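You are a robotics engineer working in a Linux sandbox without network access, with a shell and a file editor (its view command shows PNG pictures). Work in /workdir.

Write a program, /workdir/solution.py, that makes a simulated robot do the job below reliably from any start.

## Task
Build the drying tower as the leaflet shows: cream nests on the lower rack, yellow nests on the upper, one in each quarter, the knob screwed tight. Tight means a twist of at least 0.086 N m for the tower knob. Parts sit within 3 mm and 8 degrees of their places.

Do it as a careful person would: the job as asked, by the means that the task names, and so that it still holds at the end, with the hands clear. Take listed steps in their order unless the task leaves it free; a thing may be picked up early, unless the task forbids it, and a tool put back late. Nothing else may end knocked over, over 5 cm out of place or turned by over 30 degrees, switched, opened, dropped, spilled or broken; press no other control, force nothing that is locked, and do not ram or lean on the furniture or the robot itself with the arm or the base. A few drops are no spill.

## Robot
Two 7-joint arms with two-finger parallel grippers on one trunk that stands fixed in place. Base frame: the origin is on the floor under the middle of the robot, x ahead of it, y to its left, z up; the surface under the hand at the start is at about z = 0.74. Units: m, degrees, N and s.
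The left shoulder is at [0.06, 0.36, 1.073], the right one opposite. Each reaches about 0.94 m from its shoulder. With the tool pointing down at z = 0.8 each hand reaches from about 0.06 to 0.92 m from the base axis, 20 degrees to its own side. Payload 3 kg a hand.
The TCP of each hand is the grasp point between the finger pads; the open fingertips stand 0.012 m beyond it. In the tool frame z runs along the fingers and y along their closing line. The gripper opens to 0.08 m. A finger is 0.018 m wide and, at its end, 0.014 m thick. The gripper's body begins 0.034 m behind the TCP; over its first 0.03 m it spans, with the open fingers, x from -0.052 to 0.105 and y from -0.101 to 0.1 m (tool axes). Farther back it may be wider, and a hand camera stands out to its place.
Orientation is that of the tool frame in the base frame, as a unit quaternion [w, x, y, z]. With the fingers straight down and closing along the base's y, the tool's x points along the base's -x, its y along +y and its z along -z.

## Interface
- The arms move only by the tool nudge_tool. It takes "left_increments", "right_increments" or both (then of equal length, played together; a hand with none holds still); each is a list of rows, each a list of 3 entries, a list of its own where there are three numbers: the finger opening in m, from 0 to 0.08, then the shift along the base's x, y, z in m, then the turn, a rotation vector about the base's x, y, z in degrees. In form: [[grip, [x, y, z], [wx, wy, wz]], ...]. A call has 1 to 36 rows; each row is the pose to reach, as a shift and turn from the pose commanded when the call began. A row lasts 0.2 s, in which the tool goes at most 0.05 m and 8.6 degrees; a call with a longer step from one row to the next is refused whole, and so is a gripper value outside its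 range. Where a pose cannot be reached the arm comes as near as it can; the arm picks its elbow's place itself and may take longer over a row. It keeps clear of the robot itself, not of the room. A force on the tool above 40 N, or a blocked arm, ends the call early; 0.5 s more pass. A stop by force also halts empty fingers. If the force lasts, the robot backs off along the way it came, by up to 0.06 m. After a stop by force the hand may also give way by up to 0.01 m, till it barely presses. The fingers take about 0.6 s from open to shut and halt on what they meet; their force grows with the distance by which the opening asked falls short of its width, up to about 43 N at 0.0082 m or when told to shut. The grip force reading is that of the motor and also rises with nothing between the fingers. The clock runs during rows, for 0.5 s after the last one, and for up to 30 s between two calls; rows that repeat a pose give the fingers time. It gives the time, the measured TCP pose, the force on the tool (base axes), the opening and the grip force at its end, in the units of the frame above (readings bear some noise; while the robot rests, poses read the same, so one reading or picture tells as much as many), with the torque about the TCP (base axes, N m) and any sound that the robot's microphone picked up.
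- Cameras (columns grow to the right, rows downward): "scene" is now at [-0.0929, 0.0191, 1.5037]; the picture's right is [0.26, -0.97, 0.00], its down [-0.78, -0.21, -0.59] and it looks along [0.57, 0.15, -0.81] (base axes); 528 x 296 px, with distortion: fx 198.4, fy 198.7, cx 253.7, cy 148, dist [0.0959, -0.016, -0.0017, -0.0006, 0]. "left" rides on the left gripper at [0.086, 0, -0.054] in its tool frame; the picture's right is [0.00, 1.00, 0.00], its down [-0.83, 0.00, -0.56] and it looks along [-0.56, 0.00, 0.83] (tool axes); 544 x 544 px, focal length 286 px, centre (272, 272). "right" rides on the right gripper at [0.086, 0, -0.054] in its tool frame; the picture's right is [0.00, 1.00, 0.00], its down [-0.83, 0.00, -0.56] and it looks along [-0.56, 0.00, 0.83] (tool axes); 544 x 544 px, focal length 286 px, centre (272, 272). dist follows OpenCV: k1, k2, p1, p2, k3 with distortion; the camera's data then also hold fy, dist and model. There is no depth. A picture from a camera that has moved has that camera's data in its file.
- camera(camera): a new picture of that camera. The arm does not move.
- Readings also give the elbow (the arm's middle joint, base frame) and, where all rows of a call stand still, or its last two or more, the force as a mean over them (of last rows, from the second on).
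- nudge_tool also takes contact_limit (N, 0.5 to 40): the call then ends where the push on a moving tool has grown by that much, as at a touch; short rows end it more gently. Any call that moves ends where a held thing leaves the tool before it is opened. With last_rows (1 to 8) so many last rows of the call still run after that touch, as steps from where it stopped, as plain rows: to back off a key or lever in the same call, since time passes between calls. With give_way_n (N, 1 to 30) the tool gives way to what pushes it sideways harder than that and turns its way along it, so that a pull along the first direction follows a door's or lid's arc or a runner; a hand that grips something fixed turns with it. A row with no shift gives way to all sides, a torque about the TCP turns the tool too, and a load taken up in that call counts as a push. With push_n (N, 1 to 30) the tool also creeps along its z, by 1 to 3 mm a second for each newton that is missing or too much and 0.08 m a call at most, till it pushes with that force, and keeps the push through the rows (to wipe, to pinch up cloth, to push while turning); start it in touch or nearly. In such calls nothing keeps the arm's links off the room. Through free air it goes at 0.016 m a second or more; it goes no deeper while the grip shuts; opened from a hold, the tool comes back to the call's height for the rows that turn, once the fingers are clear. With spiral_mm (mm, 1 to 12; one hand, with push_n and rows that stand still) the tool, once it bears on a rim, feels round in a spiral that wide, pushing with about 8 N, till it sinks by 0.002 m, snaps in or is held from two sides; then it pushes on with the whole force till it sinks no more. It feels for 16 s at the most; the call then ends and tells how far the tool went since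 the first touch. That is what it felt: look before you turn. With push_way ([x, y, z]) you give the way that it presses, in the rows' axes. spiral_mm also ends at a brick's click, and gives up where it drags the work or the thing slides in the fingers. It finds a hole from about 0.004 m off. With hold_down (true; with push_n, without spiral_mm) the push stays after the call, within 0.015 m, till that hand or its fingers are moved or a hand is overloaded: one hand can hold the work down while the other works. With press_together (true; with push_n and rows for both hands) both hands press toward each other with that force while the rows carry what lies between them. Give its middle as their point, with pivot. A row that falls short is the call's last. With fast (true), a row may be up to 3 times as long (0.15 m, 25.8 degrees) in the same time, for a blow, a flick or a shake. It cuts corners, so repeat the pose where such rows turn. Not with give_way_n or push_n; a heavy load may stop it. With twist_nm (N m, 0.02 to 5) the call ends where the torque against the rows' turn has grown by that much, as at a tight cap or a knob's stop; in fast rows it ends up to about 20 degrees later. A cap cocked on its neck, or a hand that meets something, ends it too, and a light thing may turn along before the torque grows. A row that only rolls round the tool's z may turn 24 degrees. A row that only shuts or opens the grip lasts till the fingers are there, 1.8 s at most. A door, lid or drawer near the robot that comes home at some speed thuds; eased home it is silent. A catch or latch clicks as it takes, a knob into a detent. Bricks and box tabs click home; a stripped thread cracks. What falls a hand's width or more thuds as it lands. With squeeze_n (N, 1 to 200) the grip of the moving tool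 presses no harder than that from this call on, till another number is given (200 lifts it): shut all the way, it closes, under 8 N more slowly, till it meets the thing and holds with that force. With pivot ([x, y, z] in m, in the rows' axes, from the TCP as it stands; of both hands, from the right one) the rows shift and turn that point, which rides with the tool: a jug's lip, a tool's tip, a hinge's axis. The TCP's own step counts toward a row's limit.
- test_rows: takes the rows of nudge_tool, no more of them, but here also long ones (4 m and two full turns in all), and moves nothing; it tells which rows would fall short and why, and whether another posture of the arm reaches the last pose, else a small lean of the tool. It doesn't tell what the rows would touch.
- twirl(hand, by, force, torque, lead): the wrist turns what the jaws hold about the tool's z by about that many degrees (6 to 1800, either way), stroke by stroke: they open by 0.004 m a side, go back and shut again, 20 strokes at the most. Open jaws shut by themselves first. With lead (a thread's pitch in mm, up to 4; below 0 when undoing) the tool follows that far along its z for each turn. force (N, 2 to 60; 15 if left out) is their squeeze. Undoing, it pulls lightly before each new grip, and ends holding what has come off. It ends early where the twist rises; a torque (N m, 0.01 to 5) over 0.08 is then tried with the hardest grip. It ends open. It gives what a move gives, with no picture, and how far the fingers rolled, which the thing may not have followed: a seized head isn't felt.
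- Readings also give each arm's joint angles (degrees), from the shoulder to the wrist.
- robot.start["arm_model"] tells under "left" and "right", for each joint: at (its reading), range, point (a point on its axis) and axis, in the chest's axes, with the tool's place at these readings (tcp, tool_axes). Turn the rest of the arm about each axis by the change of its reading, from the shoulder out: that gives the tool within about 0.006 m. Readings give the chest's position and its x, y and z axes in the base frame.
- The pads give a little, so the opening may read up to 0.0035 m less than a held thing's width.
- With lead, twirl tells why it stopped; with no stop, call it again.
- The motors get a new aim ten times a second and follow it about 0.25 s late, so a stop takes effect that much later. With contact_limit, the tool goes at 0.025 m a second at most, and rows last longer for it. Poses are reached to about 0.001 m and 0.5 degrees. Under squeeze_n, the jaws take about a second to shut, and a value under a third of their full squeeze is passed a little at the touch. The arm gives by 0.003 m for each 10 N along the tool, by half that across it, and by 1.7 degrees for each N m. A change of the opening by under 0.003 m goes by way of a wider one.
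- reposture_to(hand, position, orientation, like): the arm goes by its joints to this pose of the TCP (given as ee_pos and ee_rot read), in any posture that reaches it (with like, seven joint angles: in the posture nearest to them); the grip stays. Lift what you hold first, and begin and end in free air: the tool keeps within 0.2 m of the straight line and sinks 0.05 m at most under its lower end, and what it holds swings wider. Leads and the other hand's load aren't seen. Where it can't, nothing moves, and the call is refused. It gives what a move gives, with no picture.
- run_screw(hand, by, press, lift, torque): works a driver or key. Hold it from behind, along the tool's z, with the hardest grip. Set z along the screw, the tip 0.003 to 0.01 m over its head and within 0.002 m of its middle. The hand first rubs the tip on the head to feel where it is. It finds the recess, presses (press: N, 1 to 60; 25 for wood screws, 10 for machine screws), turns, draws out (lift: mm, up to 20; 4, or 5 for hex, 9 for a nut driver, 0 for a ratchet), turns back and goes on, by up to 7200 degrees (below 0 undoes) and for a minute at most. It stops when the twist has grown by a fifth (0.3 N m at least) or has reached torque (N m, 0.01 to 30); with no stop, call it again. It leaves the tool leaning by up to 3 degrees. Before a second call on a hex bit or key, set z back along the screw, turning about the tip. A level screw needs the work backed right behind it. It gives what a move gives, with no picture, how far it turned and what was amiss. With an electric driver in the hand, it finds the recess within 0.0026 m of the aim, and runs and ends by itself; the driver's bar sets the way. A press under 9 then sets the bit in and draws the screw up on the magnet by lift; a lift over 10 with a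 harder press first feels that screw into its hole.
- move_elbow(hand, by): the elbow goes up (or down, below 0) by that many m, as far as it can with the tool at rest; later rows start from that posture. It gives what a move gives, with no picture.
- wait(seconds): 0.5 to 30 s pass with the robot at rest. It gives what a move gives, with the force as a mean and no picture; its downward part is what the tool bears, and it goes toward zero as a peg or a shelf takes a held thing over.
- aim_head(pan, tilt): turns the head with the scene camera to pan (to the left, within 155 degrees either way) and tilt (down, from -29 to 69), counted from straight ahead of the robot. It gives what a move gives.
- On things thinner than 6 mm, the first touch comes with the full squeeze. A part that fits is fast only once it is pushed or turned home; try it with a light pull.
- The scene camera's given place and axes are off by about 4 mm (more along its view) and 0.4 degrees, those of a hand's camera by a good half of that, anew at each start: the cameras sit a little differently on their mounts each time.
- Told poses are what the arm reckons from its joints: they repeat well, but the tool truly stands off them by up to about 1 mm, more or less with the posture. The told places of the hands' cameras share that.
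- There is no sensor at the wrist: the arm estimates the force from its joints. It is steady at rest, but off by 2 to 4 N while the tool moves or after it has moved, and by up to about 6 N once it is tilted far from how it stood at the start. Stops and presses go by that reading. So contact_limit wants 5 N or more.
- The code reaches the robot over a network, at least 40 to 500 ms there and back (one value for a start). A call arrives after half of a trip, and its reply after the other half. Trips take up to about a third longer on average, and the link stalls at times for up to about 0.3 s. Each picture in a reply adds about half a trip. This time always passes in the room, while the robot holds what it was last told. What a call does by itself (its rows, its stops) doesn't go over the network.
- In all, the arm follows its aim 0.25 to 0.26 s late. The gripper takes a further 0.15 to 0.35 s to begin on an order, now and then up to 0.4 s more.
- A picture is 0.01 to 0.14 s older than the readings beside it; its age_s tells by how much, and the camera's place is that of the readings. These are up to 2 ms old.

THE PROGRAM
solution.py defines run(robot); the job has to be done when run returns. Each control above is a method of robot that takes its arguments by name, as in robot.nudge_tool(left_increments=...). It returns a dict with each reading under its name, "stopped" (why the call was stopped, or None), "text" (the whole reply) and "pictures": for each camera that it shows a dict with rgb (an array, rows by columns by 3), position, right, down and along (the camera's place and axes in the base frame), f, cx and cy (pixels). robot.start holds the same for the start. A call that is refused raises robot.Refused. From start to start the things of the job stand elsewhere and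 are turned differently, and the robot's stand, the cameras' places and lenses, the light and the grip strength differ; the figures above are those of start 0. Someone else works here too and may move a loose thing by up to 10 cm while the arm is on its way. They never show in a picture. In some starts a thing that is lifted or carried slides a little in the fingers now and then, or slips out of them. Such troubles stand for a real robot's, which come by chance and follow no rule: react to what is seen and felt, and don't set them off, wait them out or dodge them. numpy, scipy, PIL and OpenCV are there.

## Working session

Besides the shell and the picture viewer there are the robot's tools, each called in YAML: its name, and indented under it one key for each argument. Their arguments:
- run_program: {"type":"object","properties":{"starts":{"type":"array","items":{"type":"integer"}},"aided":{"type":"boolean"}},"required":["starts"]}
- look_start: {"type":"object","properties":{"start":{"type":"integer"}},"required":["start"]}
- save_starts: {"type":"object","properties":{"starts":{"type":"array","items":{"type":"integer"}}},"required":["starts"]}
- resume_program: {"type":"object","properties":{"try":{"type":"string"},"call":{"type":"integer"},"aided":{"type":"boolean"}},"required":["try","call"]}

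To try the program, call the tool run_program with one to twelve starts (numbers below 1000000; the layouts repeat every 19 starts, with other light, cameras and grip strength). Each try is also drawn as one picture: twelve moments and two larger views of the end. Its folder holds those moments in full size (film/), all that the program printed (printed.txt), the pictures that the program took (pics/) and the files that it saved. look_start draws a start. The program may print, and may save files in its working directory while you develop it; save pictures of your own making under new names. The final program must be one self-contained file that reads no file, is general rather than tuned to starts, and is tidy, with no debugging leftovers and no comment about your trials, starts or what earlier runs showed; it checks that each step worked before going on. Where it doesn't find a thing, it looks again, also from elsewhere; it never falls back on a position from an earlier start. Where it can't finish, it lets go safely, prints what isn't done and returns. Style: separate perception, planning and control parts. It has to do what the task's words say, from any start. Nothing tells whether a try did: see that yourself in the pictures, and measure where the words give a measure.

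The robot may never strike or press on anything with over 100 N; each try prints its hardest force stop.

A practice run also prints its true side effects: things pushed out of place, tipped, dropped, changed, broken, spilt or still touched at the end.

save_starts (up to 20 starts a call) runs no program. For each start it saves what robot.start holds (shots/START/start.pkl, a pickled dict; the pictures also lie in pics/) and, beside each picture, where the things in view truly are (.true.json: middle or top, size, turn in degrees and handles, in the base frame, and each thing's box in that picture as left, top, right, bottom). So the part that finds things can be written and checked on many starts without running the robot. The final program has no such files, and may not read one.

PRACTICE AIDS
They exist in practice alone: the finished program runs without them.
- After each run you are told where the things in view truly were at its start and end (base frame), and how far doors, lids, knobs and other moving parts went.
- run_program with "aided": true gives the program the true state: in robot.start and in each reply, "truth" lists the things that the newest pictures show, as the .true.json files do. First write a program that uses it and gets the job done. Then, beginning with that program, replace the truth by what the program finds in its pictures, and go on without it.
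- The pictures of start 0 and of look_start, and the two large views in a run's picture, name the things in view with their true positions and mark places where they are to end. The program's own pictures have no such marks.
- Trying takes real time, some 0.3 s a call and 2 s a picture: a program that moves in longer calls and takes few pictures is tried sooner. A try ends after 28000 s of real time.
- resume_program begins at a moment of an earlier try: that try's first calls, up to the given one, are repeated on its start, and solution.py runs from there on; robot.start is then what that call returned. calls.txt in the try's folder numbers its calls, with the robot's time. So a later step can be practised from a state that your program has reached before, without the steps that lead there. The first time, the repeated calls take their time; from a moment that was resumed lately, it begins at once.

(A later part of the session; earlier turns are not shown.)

```bash
cd /workdir; for f in runs/018_*; do echo == $f; grep -v "in hand\|force on the tool changed\|stock\|nest lies\|seated [-0\[]\|went [5689]\.[0-9] mm down the rod.$\|STOPPED twirl\|was let go\|it sank\|row 1 " $f/log.txt | sed 's/array//g; s/  */ /g' | cut -c1-140; done
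```

```text
== runs/018_start38
[34 84s] Moving a cream nest aside.
[68 178s] INJECTED DROP rack [ 0.642 0.33 0.891 -22.598 0.067]
[111 272s] INJECTED DROP cream nest [ 0.611 0.127 0.88 44.666 -0.318]
[255 591s] INJECTED DROP spacer [ 0.574 0.089 0.888 -70.303 -0.104]
[271 630s] fallen spacer [0.572 0.09 0.796] (([0.5726, 0.0904, 0.7997]), ([0., 0., 1.]))
[309 713s] INJECTED DROP yellow nest [5.37000e-01 1.27000e-01 8.83000e-01 1.34461e+02 3.17000e-01]
[515 1183s] INJECTED DROP knob [ 0.334 0.094 0.816 90. 0.243]
[532 1224s] fallen knob [0.333 0.093 0.763] (([0.3336, 0.0938, 0.757 ]), ([0., 0., 1.]))
[558 1446s] The tower is built and its knob is tight.
== runs/018_start39
[34 71s] Moving a cream nest aside.
[150 285s] INJECTED DROP cream nest [ 0.647 0.235 0.805 -9.756 0.248]
[214 410s] INJECTED DROP spacer [3.2800e-01 2.5000e-02 9.0400e-01 6.0001e+01 2.5600e-01]
[232 452s] fallen spacer [0.328 0.024 0.76 ] (([0.329 , 0.0235, 0.7566]), ([0., 0., 1.]))
[249 479s] Moving a knob aside.
[280 531s] INJECTED DROP rack [ 0.335 0.394 0.813 -35.833 -24.012]
[303 578s] Bringing a rack nearer.
[429 780s] INJECTED DROP yellow nest [ 0.328 0.163 0.805 -19.697 0.226]
[491 906s] INJECTED DROP knob [ 4.3400e-01 -5.0000e-02 8.1600e-01 8.9838e+01 -1.6200e-01]
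[506 936s] fallen knob [ 0.429 -0.055 0.778] (([ 0.4345, -0.0501, 0.7567]), ([0., 0., 1.]))
[533 1142s] The tower is built and its knob is tight.
== runs/018_start41
[70 155s] INJECTED DROP cream nest [ 5.29000e-01 -1.50000e-02 8.08000e-01 1.34716e+02 4.40000e-02]
[212 435s] STOPPED nudge_tool stopped in row 6 (left hand): the held thing left the tool; the commanded pose is now the measured one
[213 436s] Trouble: the cream nest slipped out of the fingers.
[287 597s] INJECTED DROP spacer [ 0.566 -0.052 0.904 49.902 -0.152]
[303 632s] fallen spacer [ 0.549 -0.039 0.803] (([ 0.55 , -0.0403, 0.8005]), ([0., 0., 1.]))
[303 632s] Moving a spacer aside.
[363 744s] INJECTED DROP rack [ 0.538 0.06 0.89 -45.795 0. ]
[380 782s] fallen rack [0.513 0.123 0.778] (([0.5227, 0.1273, 0.7785]), ([ 0.25, -0.21, 0.95]))
[388 803s] fallen knob [0.431 0.618 0.774] None
[393 819s] fallen knob [0.407 0.562 0.836] None
[393 819s] Moving a rack aside.
[432 899s] fallen knob [0.503 0.148 0.76 ] (([0.5005, 0.148 , 0.7569]), ([0., 0., 1.]))
[438 920s] Trouble: the rack is not where it was.
[502 1039s] INJECTED DROP yellow nest [ 0.603 -0.089 0.883 -45.901 -0.089]
[583 1205s] INJECTED DROP knob [ 0.5 0.149 0.816 -79.773 0.323]
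[600 1242s] fallen knob [0.505 0.148 0.759] (([0.4994, 0.1483, 0.7566]), ([0., 0., 1.]))
[624 1446s] The tower is built and its knob is tight.
== runs/018_start42
[33 71s] Moving the foot to where both hands can work on it.
[101 197s] INJECTED DROP cream nest [ 5.91000e-01 1.15000e-01 8.12000e-01 1.35078e+02 -2.30000e-01]
[129 265s] Bringing a cream nest nearer.
[274 518s] INJECTED DROP rack [ 0.631 0.08 0.891 -44.773 0.212]
[323 628s] Trouble: no rack can be reached.
[369 743s] Trouble: no rack can be reached.
[415 860s] Trouble: no rack can be reached.
[461 977s] Trouble: no rack can be reached.
[507 1092s] Trouble: no rack can be reached.
[553 1207s] Trouble: no rack can be reached.
[599 1323s] Trouble: no rack can be reached.
[645 1437s] Trouble: no rack can be reached.
[691 1548s] Trouble: no rack can be reached.
[737 1666s] Trouble: no rack can be reached.
[783 1785s] Trouble: no rack can be reached.
[784 1802s] Not done: rack, yellow nest, yellow nest, yellow nest, yellow nest, knob.
== runs/018_start43
[34 79s] Moving a yellow nest aside.
[47 125s] INJECTED DROP yellow nest [ 6.26000e-01 -3.00000e-03 8.06000e-01 1.25384e+02 -2.56000e-01]
[58 148s] Moving a yellow nest aside.
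[75 186s] Moving a spacer aside.
[85 203s] INJECTED DROP spacer [ 0.627 0.1 0.823 49.902 0.111]
[104 250s] fallen spacer [0.644 0.087 0.754] (([0.6448, 0.0871, 0.7529]), ([-0.79, 0.62, 0.03]))
[104 250s] Moving a spacer aside.
[129 301s] Moving a spacer aside.
[147 338s] Moving the foot to where both hands can work on it.
[237 509s] INJECTED DROP cream nest [ 6.20000e-01 4.00000e-03 8.08000e-01 2.25178e+02 -3.62000e-01]
[295 650s] Trouble: the cream nest is not where it was.
[367 811s] Moving a knob aside.
[395 860s] INJECTED DROP rack [ 6.5900e-01 3.9000e-02 8.9200e-01 -4.5028e+01 2.5600e-01]
[444 976s] Trouble: no rack can be reached.
[490 1100s] Trouble: no rack can be reached.
[536 1221s] Trouble: no rack can be reached.
[582 1345s] Trouble: no rack can be reached.
[628 1468s] Trouble: no rack can be reached.
[674 1587s] Trouble: no rack can be reached.
[720 1711s] Trouble: no rack can be reached.
[766 1838s] Trouble: no rack can be reached.
[767 1856s] Not done: rack, yellow nest, yellow nest, yellow nest, yellow nest, knob.
== runs/018_start45
[35 79s] Moving the foot to where both hands can work on it.
[67 155s] INJECTED DROP rack [ 6.3400e-01 -4.3000e-02 8.9100e-01 -4.4517e+01 1.4900e-01]
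[85 196s] fallen rack [0.6 0.057 0.853] (([0.6419, 0.0143, 0.7681]), ([0.03, 0.19, 0.98]))
[85 196s] Moving a rack aside.
[169 362s] INJECTED DROP cream nest [ 0.528 -0.341 0.806 160.077 -0.226]
[288 607s] INJECTED DROP spacer [ 3.7700e-01 3.7000e-02 9.0400e-01 6.9956e+01 -2.5400e-01]
[304 648s] fallen spacer [0.408 0.11 0.758] (([0.408 , 0.1078, 0.7488]), ([-0.21, -0.93, 0.3 ]))
[333 727s] Trouble: no spacer can be reached.
[352 774s] fallen spacer [0.408 0.11 0.758] (([0.4078, 0.1077, 0.7484]), ([-0.21, -0.93, 0.29]))
[383 857s] Trouble: no spacer can be reached.
[402 906s] fallen spacer [0.408 0.11 0.758] (([0.4077, 0.1077, 0.7485]), ([-0.21, -0.93, 0.29]))
[433 988s] Trouble: no spacer can be reached.
[452 1037s] fallen spacer [0.408 0.11 0.758] (([0.4079, 0.1078, 0.7486]), ([-0.21, -0.94, 0.28]))
[483 1118s] Trouble: no spacer can be reached.
[502 1167s] fallen spacer [0.408 0.11 0.758] (([0.4079, 0.1078, 0.7488]), ([-0.22, -0.93, 0.31]))
[533 1249s] Trouble: no spacer can be reached.
[552 1297s] fallen spacer [0.408 0.11 0.758] (([0.4076, 0.1115, 0.7534]), ([-0.21, -0.98, 0.03]))
[581 1372s] Moving a spacer aside.
[715 1649s] INJECTED DROP yellow nest [ 0.669 -0.044 0.863 43.794 -0.362]
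[798 1820s] INJECTED DROP knob [ 0.63 -0.08 0.881 69.89 -0.572]
[817 1867s] fallen knob [ 0.635 -0.08 0.855] (([ 0.6281, -0.0803, 0.8632]), ([0., 0., 1.]))
[856 2132s] The tower is built and its knob is tight.
== runs/018_start46
[31 71s] Moving a cream nest aside.
[46 121s] INJECTED DROP cream nest [ 0.749 -0.125 0.806 -90.314 12.098]
[72 178s] INJECTED DROP rack [ 6.0100e-01 1.4300e-01 8.9100e-01 -4.2964e+01 4.2000e-02]
[192 411s] Trouble: the spacer is not where it was.
[207 448s] fallen spacer [ 0.482 -0.154 0.766] (([ 0.4847, -0.1533, 0.7565]), ([0., 0., 1.]))
[242 529s] INJECTED DROP spacer [ 6.0600e-01 -2.7000e-02 9.0400e-01 8.0022e+01 4.8400e-01]
[260 578s] fallen spacer [ 0.56 -0.077 0.76 ] None
[264 588s] fallen spacer [ 0.508 -0.091 0.834] None
[292 667s] fallen spacer [ 0.559 -0.078 0.768] None
[315 745s] fallen spacer [ 0.559 -0.078 0.766] (([ 0.5611, -0.0767, 0.7575]), ([0., 0., 1.]))
[435 972s] INJECTED DROP yellow nest [ 0.648 -0.154 0.884 62.93 0.315]
[506 1119s] Bringing a yellow nest nearer.
[542 1187s] INJECTED DROP knob [ 0.634 -0.277 0.897 80.022 0.323]
[558 1224s] fallen knob [ 0.634 -0.278 0.763] (([ 0.6344, -0.2769, 0.7564]), ([0., 0., 1.]))
[626 1536s] seated 6.118682837619183e-06 0.7272331118583679
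[628 1543s] The tower is built and its knob is tight.
== runs/018_start48
[34 76s] Moving a yellow nest aside.
[53 129s] Moving the foot to where both hands can work on it.
[80 176s] STOPPED nudge_tool stopped in row 12 (left hand): the held thing left the tool; the commanded pose is now the measured one
[81 177s] Trouble: the rack slipped out of the fingers.
[110 234s] INJECTED DROP rack [ 0.591 0.13 0.877 -45.028 0.062]
[128 276s] fallen rack [0.583 0.079 0.87 ] (([0.5905, 0.1303, 0.7754]), ([0., 0., 1.]))
[207 430s] INJECTED DROP cream nest [0.764 0.019 0.83 9.87 0. ]
[271 567s] STOPPED nudge_tool stopped in row 8 (left hand): the held thing left the tool; the commanded pose is now the measured one
[272 568s] Trouble: the spacer slipped out of the fingers.
[289 609s] fallen spacer [0.425 0.26 0.763] (([0.4282, 0.2583, 0.7525]), ([-1. , -0.08, 0.01]))
[318 688s] Moving a spacer aside.
[328 708s] INJECTED DROP spacer [ 0.42 0.258 0.808 -0.203 22.148]
[345 748s] fallen spacer [0.419 0.26 0.763] (([0.4216, 0.258 , 0.7524]), ([ 1. , -0.03, 0. ]))
[345 748s] Moving a spacer aside.
[392 839s] Moving a yellow nest aside.
[410 872s] Moving a knob aside.
[422 896s] INJECTED DROP knob [ 4.6700e-01 2.4500e-01 8.1600e-01 -5.3387e+01 5.2000e-02]
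[439 936s] fallen knob [0.467 0.244 0.764] (([0.4671, 0.2418, 0.7571]), ([0., 0., 1.]))
[495 1049s] STOPPED nudge_tool stopped in row 6 (left hand): the held thing left the tool; the commanded pose is now the measured one
[496 1050s] Trouble: the yellow nest slipped out of the fingers.
[546 1154s] INJECTED DROP yellow nest [ 5.53000e-01 9.30000e-02 8.84000e-01 -1.33994e+02 -1.60000e-02]
[682 1568s] seated 5.036575843897495e-05 0.8200240135192871
[685 1577s] The tower is built and its knob is tight.
== runs/018_start49
[132 288s] INJECTED DROP cream nest [ 5.95000e-01 -4.00000e-02 8.50000e-01 -1.98529e+02 1.80000e-02]
[195 431s] INJECTED DROP spacer [ 0.549 0.064 0.904 -59.746 0.099]
[211 468s] fallen spacer [0.549 0.063 0.799] (([0.55 , 0.0634, 0.8001]), ([0., 0., 1.]))
[211 468s] Moving a yellow nest aside.
[239 525s] Bringing a rack nearer.
[241 530s] INJECTED DROP rack [ 0.405 0.386 0.812 -50.237 12.025]
[310 661s] INJECTED DROP yellow nest [ 0.588 0.103 0.892 50.055 0.408]
[336 722s] Bringing a yellow nest nearer.
[337 726s] STOPPED nudge_tool stopped in row 17 (left hand): the held thing left the tool; the commanded pose is now the measured one
[338 727s] Trouble: the yellow nest slipped out of the fingers.
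[449 938s] INJECTED DROP knob [ 5.1900e-01 4.4000e-02 8.9700e-01 6.0101e+01 -3.1300e-01]
[466 974s] fallen knob [0.591 0.077 0.87 ] None
[508 1081s] fallen knob [0.362 0.685 0.795] None
[513 1098s] fallen knob [0.365 0.635 0.86 ] None
[569 1223s] Trouble: no knob can be reached.
[624 1355s] fallen knob [0.359 0.678 0.807] None
[629 1371s] fallen knob [0.348 0.624 0.868] None
[660 1450s] Trouble: no knob can be reached.
[679 1495s] fallen knob [0.482 0.069 0.766] None
[723 1608s] fallen knob [0.362 0.695 0.785] None
[730 1631s] fallen knob [0.35 0.645 0.84 ] None
[755 1691s] Trouble: no knob can be reached.
[773 1732s] fallen knob [0.582 0.082 0.87 ] None
[783 1756s] fallen knob [0.476 0.059 0.775] None
[829 1875s] fallen knob [0.342 0.62 0.87 ] None
[858 1951s] Trouble: no knob can be reached.
[915 2094s] fallen knob [0.361 0.679 0.806] None
[920 2112s] fallen knob [0.35 0.625 0.867] None
[949 2183s] Trouble: no knob can be reached.
[966 2223s] fallen knob [0.582 0.082 0.87 ] None
[972 2238s] fallen knob [0.483 0.069 0.764] None
[1017 2358s] fallen knob [0.362 0.67 0.815] None
[1023 2376s] fallen knob [0.34 0.615 0.87 ] None
[1052 2456s] Trouble: no knob can be reached.
[1069 2496s] fallen knob [0.583 0.082 0.87 ] None
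[1111 2606s] fallen knob [0.353 0.68 0.802] None
[1117 2627s] fallen knob [0.352 0.625 0.87 ] None
[1148 2707s] Trouble: no knob can be reached.
[1151 2716s] Not done: knob.
== runs/018_start51
[46 118s] INJECTED DROP rack [ 0.496 0.074 0.892 -44.411 0.468]
[63 160s] fallen rack [0.501 0.122 0.762] (([0.4761, 0.1291, 0.7666]), ([-0.03, 0.19, 0.98]))
[63 160s] Moving a rack aside.
[144 324s] INJECTED DROP cream nest [ 6.2700e-01 -1.9100e-01 8.7900e-01 9.0486e+01 -1.0000e-03]
[257 555s] INJECTED DROP spacer [ 4.4700e-01 -5.8000e-02 9.0400e-01 8.9676e+01 1.6200e-01]
[274 596s] fallen spacer [ 0.418 -0.114 0.762] (([ 0.4188, -0.1149, 0.7528]), ([0.89, 0.46, 0.02]))
[274 596s] Moving a spacer aside.
[372 787s] INJECTED DROP yellow nest [4.74000e-01 8.00000e-02 8.80000e-01 1.30098e+02 2.08000e-01]
[489 1025s] INJECTED DROP knob [ 0.51 0.04 0.881 -19.81 0.339]
[505 1063s] fallen knob [0.509 0.039 0.864] (([0.5101, 0.0399, 0.862 ]), ([0., 0., 1.]))
[517 1261s] seated 4.640511000686409e-05 0.8043696284294128
[519 1268s] The tower is built and its knob is tight.
== runs/018_start52
[32 71s] Moving a yellow nest aside.
[49 122s] Moving the foot to where both hands can work on it.
[80 178s] INJECTED DROP rack [ 0.653 0.303 0.892 -42.56 0.107]
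[141 290s] INJECTED DROP cream nest [ 4.38000e-01 -9.90000e-02 8.05000e-01 -1.29689e+02 -6.00000e-03]
[193 404s] STOPPED nudge_tool stopped in row 6 (right hand): the held thing left the tool; the commanded pose is now the measured one
[194 405s] Trouble: the cream nest slipped out of the fingers.
[274 584s] Trouble: the cream nest is not where it was.
[345 742s] INJECTED DROP spacer [ 0.589 0.124 0.888 -39.986 0.147]
[363 783s] fallen spacer [0.585 0.075 0.87 ] None
[371 804s] fallen spacer [0.587 0.124 0.799] (([0.5883, 0.1237, 0.8001]), ([0., 0., 1.]))
[371 804s] Moving a yellow nest aside.
[446 951s] INJECTED DROP yellow nest [ 0.405 0.071 0.806 -10.098 -0.084]
[541 1148s] INJECTED DROP knob [ 0.569 0.138 0.897 -83.029 0. ]
[557 1184s] fallen knob [0.59 0.075 0.87 ] None
[594 1263s] Trouble: no knob can be reached.
[609 1301s] fallen knob [0.595 0.08 0.87 ] None
[670 1448s] Trouble: no knob can be reached.
[688 1489s] fallen knob [0.59 0.075 0.87 ] None
[724 1567s] Trouble: no knob can be reached.
[739 1605s] fallen knob [0.595 0.08 0.87 ] None
[800 1754s] Trouble: no knob can be reached.
[818 1796s] fallen knob [0.59 0.077 0.87 ] None
[880 1955s] Trouble: no knob can be reached.
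[898 1997s] fallen knob [0.59 0.075 0.87 ] None
[958 2147s] Trouble: no knob can be reached.
[962 2158s] Not done: knob.
== runs/018_start54
[46 115s] INJECTED DROP rack [ 6.1800e-01 -3.6000e-02 8.9100e-01 -4.5028e+01 -4.4000e-02]
[63 158s] fallen rack [0.582 0.078 0.87 ] (([0.5938, 0.0319, 0.8071]), ([-0.23, 0.59, 0.77]))
[63 158s] Moving a rack aside.
[73 182s] STOPPED nudge_tool stopped in row 10 (right hand): the held thing left the tool; the commanded pose is now the measured one
[74 183s] Trouble: the rack slipped out of the fingers.
[162 343s] INJECTED DROP cream nest [ 5.80000e-01 -0.00000e+00 8.10000e-01 1.35695e+02 -6.30000e-02]
[257 537s] Bringing a cream nest nearer.
[292 599s] Bringing a cream nest nearer.
[327 663s] Bringing a cream nest nearer.
[362 727s] Bringing a cream nest nearer.
[398 792s] Bringing a cream nest nearer.
[432 856s] Bringing a cream nest nearer.
[467 920s] Bringing a cream nest nearer.
[535 1040s] Moving a yellow nest aside.
[608 1178s] INJECTED DROP yellow nest [ 6.5600e-01 1.0000e-03 8.9200e-01 4.0133e+01 -7.9000e-02]
[634 1234s] Bringing a yellow nest nearer.
[790 1538s] INJECTED DROP knob [ 0.617 -0.038 0.88 10.327 0.124]
[805 1571s] fallen knob [ 0.621 -0.036 0.859] None
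[814 1599s] fallen knob [0.479 0.622 0.773] None
[818 1614s] fallen knob [0.447 0.575 0.824] None
[841 1673s] fallen knob [ 0.617 -0.037 0.864] (([ 0.6168, -0.0326, 0.8586]), ([ 0.51, 0.86, -0.06]))
[879 1937s] The tower is built and its knob is tight.
```

```bash
cd /workdir && wc -l src/* && cat src/0_head.py && cat dev/mk.sh
```

```text
  136 src/0_head.py
  496 src/1_perception.py
  560 src/2_planning.py
  156 src/3_control.py
  483 src/4_job.py
 1831 total
"""Builds the drying tower: foot, rack, four cream nests, spacer, rack, four yellow nests, knob.

The file has five parts: the kit, perception, planning, control and the job itself.
Lengths are in metres and angles in degrees, in the robot's base frame unless noted.
"""
from dataclasses import dataclass, field, replace
from itertools import combinations, product

import cv2
import numpy as np
from scipy.optimize import least_squares
from scipy.spatial.transform import Rotation

# ======================================================================================
# The kit
# ======================================================================================

TABLE = 0.74
UP = np.array([0.0, 0.0, 1.0])


@dataclass(frozen=True, eq=False)
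class Kind:
    """A sort of part: how it looks and how it is gripped."""
    name: str
    count: int
    body: tuple       # stacked cylinders as (radius, bottom, top) over the part's underside
    grip_z: float     # height of the TCP over the underside
    width: float      # between the shut fingers
    opening: float    # of the fingers on their way down
    squeeze: float    # N

    @property
    def radius(self):
        return max(r for r, _, _ in self.body)

    @property
    def height(self):
        return max(top for _, _, top in self.body)


FOOT = Kind('foot', 1, ((0.070, 0.0025, 0.016), (0.062, 0.0, 0.024)), 0.086, 0.010, 0.050, 35)
RACK = Kind('rack', 2, ((0.090, 0.0, 0.020),), 0.020, 0.027, 0.050, 25)
CREAM = Kind('cream nest', 4, ((0.0255, 0.004, 0.0135), (0.023, 0.0, 0.016)), 0.0155, 0.050, 0.068, 3)
YELLOW = replace(CREAM, name='yellow nest')
SPACER = Kind('spacer', 1, ((0.0128, 0.0, 0.034),), 0.033, 0.025, 0.046, 15)
KNOB = Kind('knob', 1, ((0.0103, 0.0, 0.017), (0.017, 0.017, 0.0295), (0.0126, 0.017, 0.034)),
            0.026, 0.0335, 0.054, 15)
ROD = Kind('rod', 0, ((0.005, 0.024, 0.111),), 0, 0, 0, 0)      # fixed in the foot
KINDS = (FOOT, RACK, CREAM, YELLOW, SPACER, KNOB)
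NESTS = (CREAM, YELLOW)
LEAFLET_ORDER = (FOOT, RACK, *[CREAM] * 4, SPACER, RACK, *[YELLOW] * 4, KNOB)

ROD_TIP = TABLE + ROD.height
THREAD_PITCH_MM = 1.25
TIGHT_TWIST = 0.16            # N m: well over what counts as tight, and under what turns the whole tower
RACK_INSIDE, RACK_FLOOR, HUB_RADIUS = 0.0844, 0.0045, 0.0145
SPOKE_HALF_WIDTH, SPOKE_TOP = 0.0025, 0.0105
NEST_CIRCLE = 0.0525          # the leaflet has the nests this far out, midway between two spokes


@dataclass(eq=False)
class Part:
    """A part with the place of its underside's middle and its orientation."""
    kind: Kind
    pos: np.ndarray
    rot: Rotation = field(default_factory=Rotation.identity)

    @property
    def xy(self):
        return self.pos[:2]

    @property
    def yaw(self):
        return yaw_of(self.rot.apply([1, 0, 0]))

    @property
    def axis(self):
        return self.rot.apply(UP)

    @property
    def middle(self):
        return self.pos + self.axis * self.kind.height / 2

    @property
    def tilt(self):
        return np.degrees(np.arccos(np.clip(self.axis[2], -1, 1)))

    @property
    def askew(self):
        return self.tilt > 2

    @property
    def span(self):
        """The heights of its lowest and highest points."""
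        sin, cos = np.hypot(*self.axis[:2]), self.axis[2]
        rims = [self.pos[2] + z * cos + side * radius * sin
                for radius, *ends in self.kind.body for z in ends for side in (-1, 1)]
        return min(rims), max(rims)


def flipped(part):
    """The same body with its ends swapped."""
    return Part(part.kind, part.pos + part.axis * part.kind.height, part.rot * tip(0, 180))


def turn(yaw):
    return Rotation.from_euler('z', yaw, degrees=True)


def tip(yaw, tilt):
    """Tips the upright by tilt toward the heading yaw."""
    return Rotation.from_euler('ZY', [yaw, tilt], degrees=True)


def heading(yaw):
    return np.array([np.cos(np.radians(yaw)), np.sin(np.radians(yaw))])


def yaw_of(vector):
    return np.degrees(np.arctan2(vector[1], vector[0]))


def wrap(angle, period=360):
    return (angle + period / 2) % period - period / 2


def apart(a, b):
    """Level distance between points, or arrays of them."""
    return np.linalg.norm(np.asarray(a)[..., :2] - np.asarray(b)[..., :2], axis=-1)


def at_height(xy, z):
    return np.array([xy[0], xy[1], z])


#!/bin/bash
cd /workdir; cat src/[0-4]_*.py > solution.py; [ "$1" = dev ] && cat dev/wrap.py $2 >> solution.py; python3 -c "import solution" && wc -l solution.py
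```

```bash
cd /workdir && sed -n 1,480p src/1_perception.py
```

```text
# ======================================================================================
# Perception
# ======================================================================================

def ramp(value, zero, one):
    return np.clip((value - zero) / (one - zero), 0, 1)


# How much a pixel looks like each part, from log(red/green) and log(blue/green) counted from
# the table's paint. A rack is known by its mesh.
COLOURS = {
    FOOT: lambda r, b: ramp(r, 0.17, 0.37) * ramp(r, 0.85, 0.70) * ramp(b, -0.55, -0.35) * ramp(b, 0.30, 0.18),
    RACK: lambda r, b: ramp(r + b, 0.50, 1.00) * ramp(r, 0.40, 0.55) * ramp(r - b, 1.10, 0.90),
    CREAM: lambda r, b: ramp(r, 0.12, 0.21) * ramp(r, 0.42, 0.30) * ramp(b, -0.26, -0.14) * ramp(b, 0.20, 0.10),
    YELLOW: lambda r, b: ramp(b, -0.45, -0.95) * ramp(r, 0.15, 0.30),
    SPACER: lambda r, b: ramp(b, -0.12, -0.32) * ramp(r, 0.28, 0.10),
    KNOB: lambda r, b: ramp(r, 0.55, 0.85) * ramp(r - b, 0.60, 0.85) * ramp(b, -0.40, -0.20),
    'table': lambda r, b: ramp(r, 0.20, 0.12) * ramp(r, -0.25, -0.15) * ramp(np.abs(b), 0.22, 0.14),
}

AREA_CORNER, AREA_SIZE = np.array([0.15, -0.65]), np.array([0.95, 1.45])      # where the hands can work


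@dataclass
class Lens:
    """What is learnt about one hand camera: its shift and turn on the mount, and its colour cast."""
    mount: np.ndarray = field(default_factory=lambda: np.zeros(6))
    paint: np.ndarray = field(default_factory=lambda: np.zeros(2))


class View:
    """One picture of a hand camera, with its geometry."""

    def __init__(self, picture, lens, tcp, opening):
        self.lens, self.tcp = lens, tcp
        self.focal = float(picture['f'])
        self.centre = np.array([picture['cx'], picture['cy']]) - 0.5
        self.told_origin = np.array(picture['position'], float)
        axes = np.array([picture['right'], picture['down'], picture['along']], float).T
        self.told_axes = Rotation.from_matrix(axes).as_matrix()
        rgb = np.asarray(picture['rgb'], np.float32)[..., :3]
        self.light = np.log(rgb.sum(2) + 12)
        logs = np.log(cv2.GaussianBlur(rgb, (0, 0), 0.9) + 3)
        self.chroma = logs[..., [0, 2]] - logs[..., [1]]
        self.chroma[rgb[..., :2].min(2) >= 245] = (0.08, -0.22)      # overexposed: of all parts only cream gets so bright
        rows, columns = np.indices(self.light.shape)
        down, side = (rows - self.centre[1]) / self.focal, np.abs(columns - self.centre[0]) / self.focal
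        between_fingers = side < (opening / 2 - 0.004) / 0.108
        self.clear = (down < 0.22) | (between_fingers & (down < 0.70))
        self.shades = {}
        self.set_mount(lens.mount)

    def set_mount(self, mount, sway=np.zeros(6)):
        """Places the camera; sway is a shift and turn of the whole hand from its told pose."""
        lean = Rotation.from_rotvec(sway[3:]).as_matrix()
        self.axes = lean @ self.told_axes @ Rotation.from_rotvec(mount[3:]).as_matrix()
        self.origin = self.tcp + sway[:3] + lean @ (self.told_origin + self.told_axes @ mount[:3] - self.tcp)

    def shade(self, colour):
        if colour not in self.shades:
            red, blue = np.moveaxis(self.chroma - self.lens.paint, 2, 0)
            self.shades[colour] = COLOURS[colour](red, blue).astype(np.float32)
        return self.shades[colour]

    def small_parts(self):
        """Where nests, spacer or knob are, any of which may hide a rack."""
        if 'small' not in self.shades:
            blobs = (sum(self.shade(kind) for kind in (CREAM, YELLOW, SPACER, KNOB)) > 0.6).astype(np.uint8)
            self.shades['small'] = cv2.dilate(cv2.morphologyEx(blobs, cv2.MORPH_OPEN, disc(5)), disc(2)) > 0
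        return self.shades['small']

    def project(self, points):
        local = (points - self.origin) @ self.axes
        return local[..., :2] / np.maximum(local[..., 2:], 1e-3) * self.focal + self.centre

    def rays(self, pixels):
        flat = (pixels - self.centre) / self.focal
        rays = np.concatenate([flat, np.ones_like(flat[..., :1])], -1) @ self.axes.T
        return rays / np.linalg.norm(rays, axis=-1, keepdims=True)

    def on_table(self, pixels):
        rays = self.rays(pixels)
        return self.origin + rays * (TABLE - self.origin[2]) / rays[..., 2:]

    def sample(self, image, points):
        """The image's values at a grid of points in space; zero outside the picture."""
        pixels = self.project(points).astype(np.float32)
        return cv2.remap(image.astype(np.float32), pixels[..., 0], pixels[..., 1], cv2.INTER_LINEAR)


def level_grid(corner, size, cell, z):
    """Points of a level grid, indexed [x, y]."""
    x, y = np.meshgrid(*(c + np.arange(0, s, cell) for c, s in zip(corner, size)), indexing='ij')
    return np.dstack([x, y, np.full_like(x, z)])


def disc(radius):
    return cv2.getStructuringElement(cv2.MORPH_ELLIPSE, (2 * round(radius) + 1,) * 2)


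# ---- Camera calibration from the table's own pattern ----

def measure_paint(views):
    chroma = np.concatenate([view.chroma[view.clear][::7] for view in views])
    return np.median(chroma[(chroma[:, 0] < 0) & (np.abs(chroma[:, 1] + 0.25) < 0.3)], axis=0)


def table_matches(views):
    """Pixels that show the same speck of the table top, for each pair of views."""
    corner, cell = views[0].tcp[:2] - 0.3, 0.001
    grid = level_grid(corner, (0.6, 0.6), cell, TABLE)
    plans = []
    for view in views:
        light = view.sample(view.light, grid)
        specks = cv2.GaussianBlur(light, (0, 0), 1.2) - cv2.GaussianBlur(light, (0, 0), 6)
        bare = (view.sample(view.shade('table') * view.clear, grid) > 0.5).astype(np.uint8)
        bare = cv2.erode(cv2.morphologyEx(bare, cv2.MORPH_CLOSE, disc(6)), disc(14))
        plans.append((np.clip(128 + 600 * specks, 0, 255).astype(np.uint8), bare))
    matches = []
    for i, j in combinations(range(len(views)), 2):
        (first, bare_first), (second, bare_second) = plans[i], plans[j]
        start = cv2.goodFeaturesToTrack(first, 60, 0.01, 12, mask=bare_first & bare_second, blockSize=9)
        if start is None:
            continue
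        there, found, _ = cv2.calcOpticalFlowPyrLK(first, second, start, None, maxLevel=2)
        back, returned, _ = cv2.calcOpticalFlowPyrLK(second, first, there, None, maxLevel=2)
        good = (found & returned).ravel().astype(bool) & (apart(back, start).ravel() < 0.3)
        spots = [np.c_[corner + p[good, 0, ::-1] * cell, np.full(good.sum(), TABLE)] for p in (start, there)]
        matches.append((i, j, views[i].project(spots[0]), views[j].project(spots[1])))
    return matches


def calibrate(views):
    """Sets the lens that these views share. Returns the median miss of the matches, in pixels."""
    lens = views[0].lens
    lens.paint = measure_paint(views)
    stand = [next(k for k, other in enumerate(views) if np.linalg.norm(other.tcp - view.tcp) < 0.01)
             for view in views]
    spread = np.r_[[0.004] * 3, [0.006] * 3, np.tile([0.0006] * 3 + [0.003] * 3, max(stand) + 1)]
    errors = np.zeros(len(spread))

    def misses(errors):
        values = (errors * spread).reshape(-1, 6)
        for view, k in zip(views, stand):
            view.set_mount(values[0], values[1 + k])
        return np.concatenate([(views[j].project(views[i].on_table(a)) - b).ravel() for i, j, a, b in matches])

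    def residuals(errors):
        scaled = misses(errors) / tolerance
        return np.r_[0.4 * np.sign(scaled) * np.sqrt(np.log1p(scaled ** 2)), errors]

    for view in views:
        view.shades.clear()
    for tolerance in (2.0, 0.5, 0.3):
        matches = table_matches(views)
        if sum(len(match[2]) for match in matches) < 40:
            return np.inf
        errors = least_squares(residuals, errors, max_nfev=20).x
        miss = np.median(np.abs(misses(errors)))
    lens.mount = (errors * spread)[:6]
    for view in views:
        view.set_mount(lens.mount)
    return miss


# ---- Parts: their outlines along the camera's rays, and fitting these to a picture ----

def in_frame_of(part, view, rays):
    axes = part.rot.as_matrix()
    return (view.origin - part.pos) @ axes, rays @ axes


def off_cylinder(origin, rays, radius, bottom, top):
    """By how much each ray misses a cylinder round the z axis; negative where it hits."""
    (x, y, z), (dx, dy, dz) = origin - UP * (bottom + top) / 2, rays.T
    sin, cos = np.hypot(dx, dy) + 1e-9, np.abs(dz) + 1e-9
    across = np.abs(x * dy - y * dx) / sin
    along = np.abs(z * sin - (x * dx + y * dy) * dz / sin) - sin * (top - bottom) / 2
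    off_rim = np.hypot(np.maximum(along, 0) / cos, across) - radius
    off_end = np.maximum(across - radius, along - cos * np.sqrt(np.maximum(radius ** 2 - across ** 2, 0)))
    return np.where(np.abs(off_rim) < np.abs(off_end), off_rim, off_end)


def off_body(part, view, rays):
    origin, rays = in_frame_of(part, view, rays)
    return np.min([off_cylinder(origin, rays, *cylinder) for cylinder in part.kind.body], axis=0)


def off_colour(part, view, rays):
    """By how much each ray misses what is seen of the part in its own colour."""
    if part.kind is not RACK:
        return off_body(part, view, rays)
    origin, rays = in_frame_of(part, view, rays)
    slope = rays[:, :2] / np.minimum(rays[:, 2:], -1e-6)
    floor, spokes, rim = (origin[:2] + slope * (z - origin[2]) for z in (RACK_FLOOR, SPOKE_TOP, RACK.height))
    off_spokes = np.maximum(np.minimum(floor, spokes), -np.maximum(floor, spokes)).min(1) - SPOKE_HALF_WIDTH
    return np.max([np.hypot(*floor.T) - RACK_INSIDE, np.hypot(*rim.T) - RACK_INSIDE,
                   -off_cylinder(origin, rays, HUB_RADIUS, RACK_FLOOR, RACK.height), -off_spokes], axis=0)


@dataclass
class Patch:
    """The usable pixels round a part in one picture."""
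    view: View
    rays: np.ndarray
    colour: np.ndarray
    table: np.ndarray
    seen: float       # share of the part that is in the picture and not hidden

    def near_outline(self, part, reach):
        near = np.flatnonzero(np.abs(off_colour(part, self.view, self.rays)) < reach)
        near = near[::len(near) // 3000 + 1]
        return Patch(self.view, self.rays[near], self.colour[near], self.table[near], self.seen)

    def misfit(self, part, blur):
        return 0.5 - 0.5 * np.tanh(off_colour(part, self.view, self.rays) / blur) - self.colour

    def rate(self, part, edge):
        """The part's match, share seen and share of table round it."""
        off, outline = off_colour(part, self.view, self.rays), off_body(part, self.view, self.rays)
        inside, outside = (off < -edge) & (off > -0.008), (off > edge) & (off < 0.004 + edge)
        return (share(self.colour, inside) - share(self.colour, outside), self.seen,
                share(self.table, (outline > 0.003) & (outline < 0.012)))


def share(values, where):
    return values[where].mean() if where.any() else 0.0


def patch_round(part, view, covers):
    reach = part.kind.radius + 0.015
    box = part.rot.apply(list(product((-reach, reach), (-reach, reach), (-0.01, part.kind.height + 0.01)))) + part.pos
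    corners = np.clip(view.project(box), -300, 850)
    low, high = corners.min(0).astype(int), corners.max(0).astype(int) + 1
    step = max(1, int(np.sqrt(np.prod(high - low) / 15000)))
    pixels = np.mgrid[low[0]:high[0]:step, low[1]:high[1]:step].reshape(2, -1).T
    rays = view.rays(pixels)
    inside = np.clip(pixels, 0, np.array(view.clear.shape[::-1]) - 1)
    index = inside[:, 1], inside[:, 0]
    usable = (inside == pixels).all(1) & view.clear[index]
    for cover in covers:
        usable &= off_body(cover, view, rays) > 0.002
    body = off_body(part, view, rays) < 0
    seen = (body & usable).sum() / max(body.sum(), 1)
    if part.kind is RACK:
        usable &= ~view.small_parts()[index]
    return Patch(view, rays[usable], view.shade(part.kind)[index][usable], view.shade('table')[index][usable], seen)


@dataclass
class Sighting:
    part: Part
    match: float      # 1 where the colour fills the outline and ends at it
    seen: float
    on_table: float   # share of table top round the outline
    distance: float

    @property
    def good(self):
        return self.match > 0.72 and self.seen > 0.3

    def bears_out(self, part, within):
        """Whether a part that was expected is there."""
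        return self.match > 0.5 and self.seen > 0.2 and np.linalg.norm(self.part.pos - part.pos) < within


def quality(sighting):
    return sighting.match + 0.3 * sighting.seen - 0.3 * sighting.distance


# The ways in which a guess may be off, as rows of a likely shift and turn in the base frame.
MOVES = np.diag([0.01, 0.01, 0.01, 0.15, 0.15, 0.15])
UP_AND_DOWN = MOVES[[2]]


def level_moves(kind):
    return MOVES[[0, 1, 5] if kind is RACK else [0, 1]]


def moved(part, change):
    rot = Rotation.from_rotvec(change[3:]) * part.rot
    return Part(part.kind, part.middle + change[:3] - rot.apply(UP) * part.kind.height / 2, rot)


def fit(part, *views, covers=(), moves=None):
    """Moves a guess till its outline fits the pictures. Covers are parts that may hide it."""
    moves = level_moves(part.kind) if moves is None else moves
    guess, amounts = part, np.zeros(len(moves))
    distance = max(np.linalg.norm(part.pos - view.origin) for view in views)
    pixel = distance / views[0].focal
    for blur in (0.003, 0.0015, max(0.0005, pixel)):
        patches = [patch_round(part, view, covers) for view in views]
        edges = [patch.near_outline(part, 4 * blur) for patch in patches]
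        if min(len(edge.rays) for edge in edges) < 30:
            return Sighting(part, 0, 0, 0, distance)

        def residuals(amounts):
            trial = moved(guess, amounts @ moves)
            return np.concatenate([edge.misfit(trial, blur) for edge in edges] + [0.5 * amounts])

        amounts = least_squares(residuals, amounts, loss='soft_l1', f_scale=0.3, xtol=1e-3, max_nfev=15).x
        part = moved(guess, amounts @ moves)
    return Sighting(part, *np.mean([patch.rate(part, max(0.001, pixel)) for patch in patches], axis=0), distance)


def rod_shows(rack, view):
    """Whether the rod stands out of a held rack's hub, hiding the mesh behind it."""
    heights = RACK.height + np.linspace(0.006, 0.011, 6)
    points = rack.pos + np.outer(heights, rack.rot.apply(UP))
    return view.sample(view.shade(RACK), points[None]).mean() < 0.4


def with_spokes(part, view):
    """A rack turned about its axis so that its spokes lie as in the picture; any other part as it is."""
    if part.kind is not RACK:
        return part
    angles, radii = np.meshgrid(np.radians(np.arange(360)), np.arange(0.022, 0.07, 0.002))
    ring = np.dstack([radii * np.cos(angles), radii * np.sin(angles), np.full_like(radii, 0.007)])
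    ring = part.pos + ring @ part.rot.as_matrix().T
    wood = view.sample((1 - view.shade(RACK)) * view.clear * ~view.small_parts(), ring).reshape(-1, 90).sum(0)
    return replace(part, rot=part.rot * turn(np.argmax(sum(np.roll(wood, k) for k in range(-3, 4)))))


def detect(kind, view, base=TABLE, covers=()):
    """All sightings of such parts that stand at the height base."""
    cell = 0.0025
    grid = level_grid(AREA_CORNER, AREA_SIZE, cell, base + kind.height / 2)
    colour = view.sample(view.shade(kind) * view.clear, grid)
    inner, outer = disc(kind.radius / cell), disc(kind.radius / cell * 1.4)
    within, whole = (cv2.filter2D(colour, -1, kernel.astype(np.float32), borderType=cv2.BORDER_CONSTANT)
                     for kernel in (inner, outer))
    score = within / inner.sum() - (whole - within) / (outer.sum() - inner.sum())
    sightings = []
    for _ in range(kind.count + 3):
        peak = np.unravel_index(np.argmax(score), score.shape)
        if score[peak] < 0.3:
            break
        score[apart(grid, grid[peak]) < 1.5 * kind.radius + 0.005] = 0
        sighting = fit(with_spokes(Part(kind, at_height(grid[peak], base)), view), view, covers=covers)
        if sighting.good:
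            sightings.append(sighting)
    return sightings


def support(part, views, covers):
    """How well a part matches in all pictures that should show it, the nearer and fuller counting more."""
    sightings = [fit(part, view, covers=covers) for view in views if patch_round(part, view, covers).seen > 0.4]
    weights = [sighting.seen ** 4 / sighting.distance ** 2 for sighting in sightings]
    matches = [sighting.match * (apart(sighting.part.pos, part.pos) < 0.015) for sighting in sightings]
    return np.dot(matches, weights) / sum(weights) if sum(weights) else 0.0


def confirmed(sightings, views, covers):
    """The parts that the other pictures bear out, best first."""
    parts = []
    for sighting in sorted(sightings, key=quality, reverse=True):
        part = sighting.part
        if all(other.kind is not part.kind or np.linalg.norm(other.pos - part.pos) > 0.018 for other in parts):
            parts.append(part)
    rated = sorted(((support(part, views, covers), part) for part in parts), key=lambda pair: -pair[0])
    return [part for rating, part in rated if rating > 0.68]


def find_on_table(kind, views, covers):
    sightings = [sighting for view in views for sighting in detect(kind, view, covers=covers)]
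    return confirmed([sighting for sighting in sightings if sighting.on_table > 0.3], views, covers)


def find_in_rack(kind, rack, views, covers):
    sightings = [sighting for view in views for sighting in detect(kind, view, rack.pos[2] + RACK_FLOOR, covers)]
    inside = RACK_INSIDE - kind.radius + 0.008
    return confirmed([sighting for sighting in sightings if apart(sighting.part.pos, rack.pos) < inside], views, covers)


# ---- Parts that have fallen, and may lie any way up on anything ----

def colour_votes(kind, views, known, corner, size, cell):
    """Points in space, with how much the pictures show there of a part's colour that the known parts do not explain."""
    grids = [level_grid(corner, size, cell, TABLE + z) for z in np.arange(0.01, 0.14, 2 * cell)]
    kernel = disc(0.6 * kind.radius / cell).astype(np.float32)
    votes, voters = np.zeros((2, len(grids), *grids[0].shape[:2]), np.float32)
    for view in views:
        colour = view.shade(kind) * view.clear * ~hidden_by([part for part in known if part.kind is kind], view)
        for level, grid in enumerate(grids):
            votes[level] += cv2.filter2D(view.sample(colour, grid), -1, kernel / kernel.sum())
            voters[level] += view.sample(view.clear, grid)
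    return np.reshape(grids, (-1, 3)), (votes / (voters + 0.5)).ravel()


def centre_of_votes(points, votes, reach):
    peak = np.argmax(votes)
    near = (np.linalg.norm(points - points[peak], axis=1) < reach) & (votes > 0.85 * votes[peak])
    return points[near].mean(0)


def likely_spots(kind, views, known, room):
    """Where a missing part may be, within the room that was free while no part was missing."""
    points, votes = colour_votes(kind, views, known, AREA_CORNER, AREA_SIZE, 0.005)
    votes, spots = votes * (room.gap(points) > 0.005), []
    while len(spots) < 3 and votes.max() > 0.35:
        spots.append(centre_of_votes(points, votes, kind.radius + 0.02))
        votes[apart(points, spots[-1]) < kind.radius + 0.03] = 0
    return spots


def find_any_way_up(kind, spot, views, known):
    """The part near a spot, from close pictures that one hand took; or None."""
    points, votes = colour_votes(kind, views, known, spot[:2] - 0.03, (0.06, 0.06), 0.003)
    votes *= np.abs(points[:, 2] - spot[2]) < 0.04
    if votes.max() < 0.3:
        return None
    middle = spot if kind is RACK else centre_of_votes(points, votes, 0.04)
    tilts = {RACK: (20,), KNOB: (45, 90, 135)}.get(kind, (45, 90))
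    rots = [tip(0, 0), tip(0, 180 if kind is KNOB else 0)] + [tip(*way) for way in product(range(0, 360, 60), tilts)]
    covers = [part for part in known if part.kind in (kind, ROD) and apart(part.pos, middle) > 0.012]
    sightings = []
    for rot in rots:
        guess = with_spokes(Part(kind, middle - rot.apply(UP) * kind.height / 2, rot), views[0])
        sightings.append(fit(guess, *views, covers=covers, moves=MOVES))
    found = max(sightings, key=lambda sighting: sighting.match).part
    if found.axis[2] < 0 and kind is not KNOB:      # the others are alike at both ends
        found = flipped(found)
    sighting = fit(with_spokes(found, views[0]), *views, covers=covers, moves=MOVES)
    if sighting.part.tilt < (3 if kind is RACK else 12):
        upright = Part(kind, sighting.part.middle - UP * kind.height / 2, turn(sighting.part.yaw))
        sighting = fit(upright, *views, covers=covers, moves=np.vstack([level_moves(kind), UP_AND_DOWN]))
    return sighting.part if sighting.match > 0.55 else None


# ---- Everything else on and round the table ----

def hidden_by(parts, view):
    """The pixels that these parts cover, with a margin."""
    pixels = np.indices(view.clear.shape)[::-1, ::2, ::2].reshape(2, -1).T
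    rays = view.rays(pixels)
    hidden = np.zeros(len(rays), np.uint8)
    for part in parts:
        hidden |= off_body(part, view, rays) < 0.006
    size = view.clear.shape[::-1]
    return cv2.resize(hidden.reshape(size[1] // 2, -1), size, interpolation=cv2.INTER_NEAREST) > 0


def accounted_for(view, parts):
    """The pixels that show the table top or one of these parts."""
    return (hidden_by(parts, view) | (view.shade('table') > 0.5)) & view.clear


class Room:
    """Free space, in level slices: what a camera has seen the table through, and all above that."""
    CELL, STEP, LEVELS = 0.005, 0.02, 15

    def __init__(self, views, parts):
        masks = [accounted_for(view, parts) for view in views]
        self.grid = level_grid(AREA_CORNER, AREA_SIZE, self.CELL, TABLE)
        free = np.zeros(self.grid.shape[:2], np.uint8)
        self.slices = []
        for level in range(self.LEVELS):
            for view, mask in zip(views, masks):
                free |= view.sample(mask, self.grid + UP * level * self.STEP) > 0.5
            free = cv2.morphologyEx(cv2.morphologyEx(free, cv2.MORPH_CLOSE, disc(2)), cv2.MORPH_OPEN, disc(3))
            if level == 0:
                self.bare = self.depth(free)
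                free |= self.overhang(free)
            self.slices.append(self.depth(free))
        self.slices = np.array(self.slices + [np.ones(free.shape)])

    def overhang(self, top):
        """The cells that a hand may hang over: a strip round the table, and all on the robot's side."""
        if not top.any():
            return top
        table = cv2.fillConvexPoly(np.zeros_like(top), cv2.convexHull(cv2.findNonZero(top)), 1)
        near_edge = np.median(top.argmax(0)[top.any(0)])
        depth = self.depth(table)
        return ((depth < 0.015) & (depth > -0.05)) | (np.arange(len(top)) < near_edge + 3)[:, None]

    def depth(self, inside):
        """How far each cell is inside a region; negative outside."""
        inner, outer = (cv2.distanceTransform(mask, cv2.DIST_L2, 5) for mask in (inside, 1 - inside))
        return np.where(inside, inner - 0.5, 0.5 - outer) * self.CELL
```

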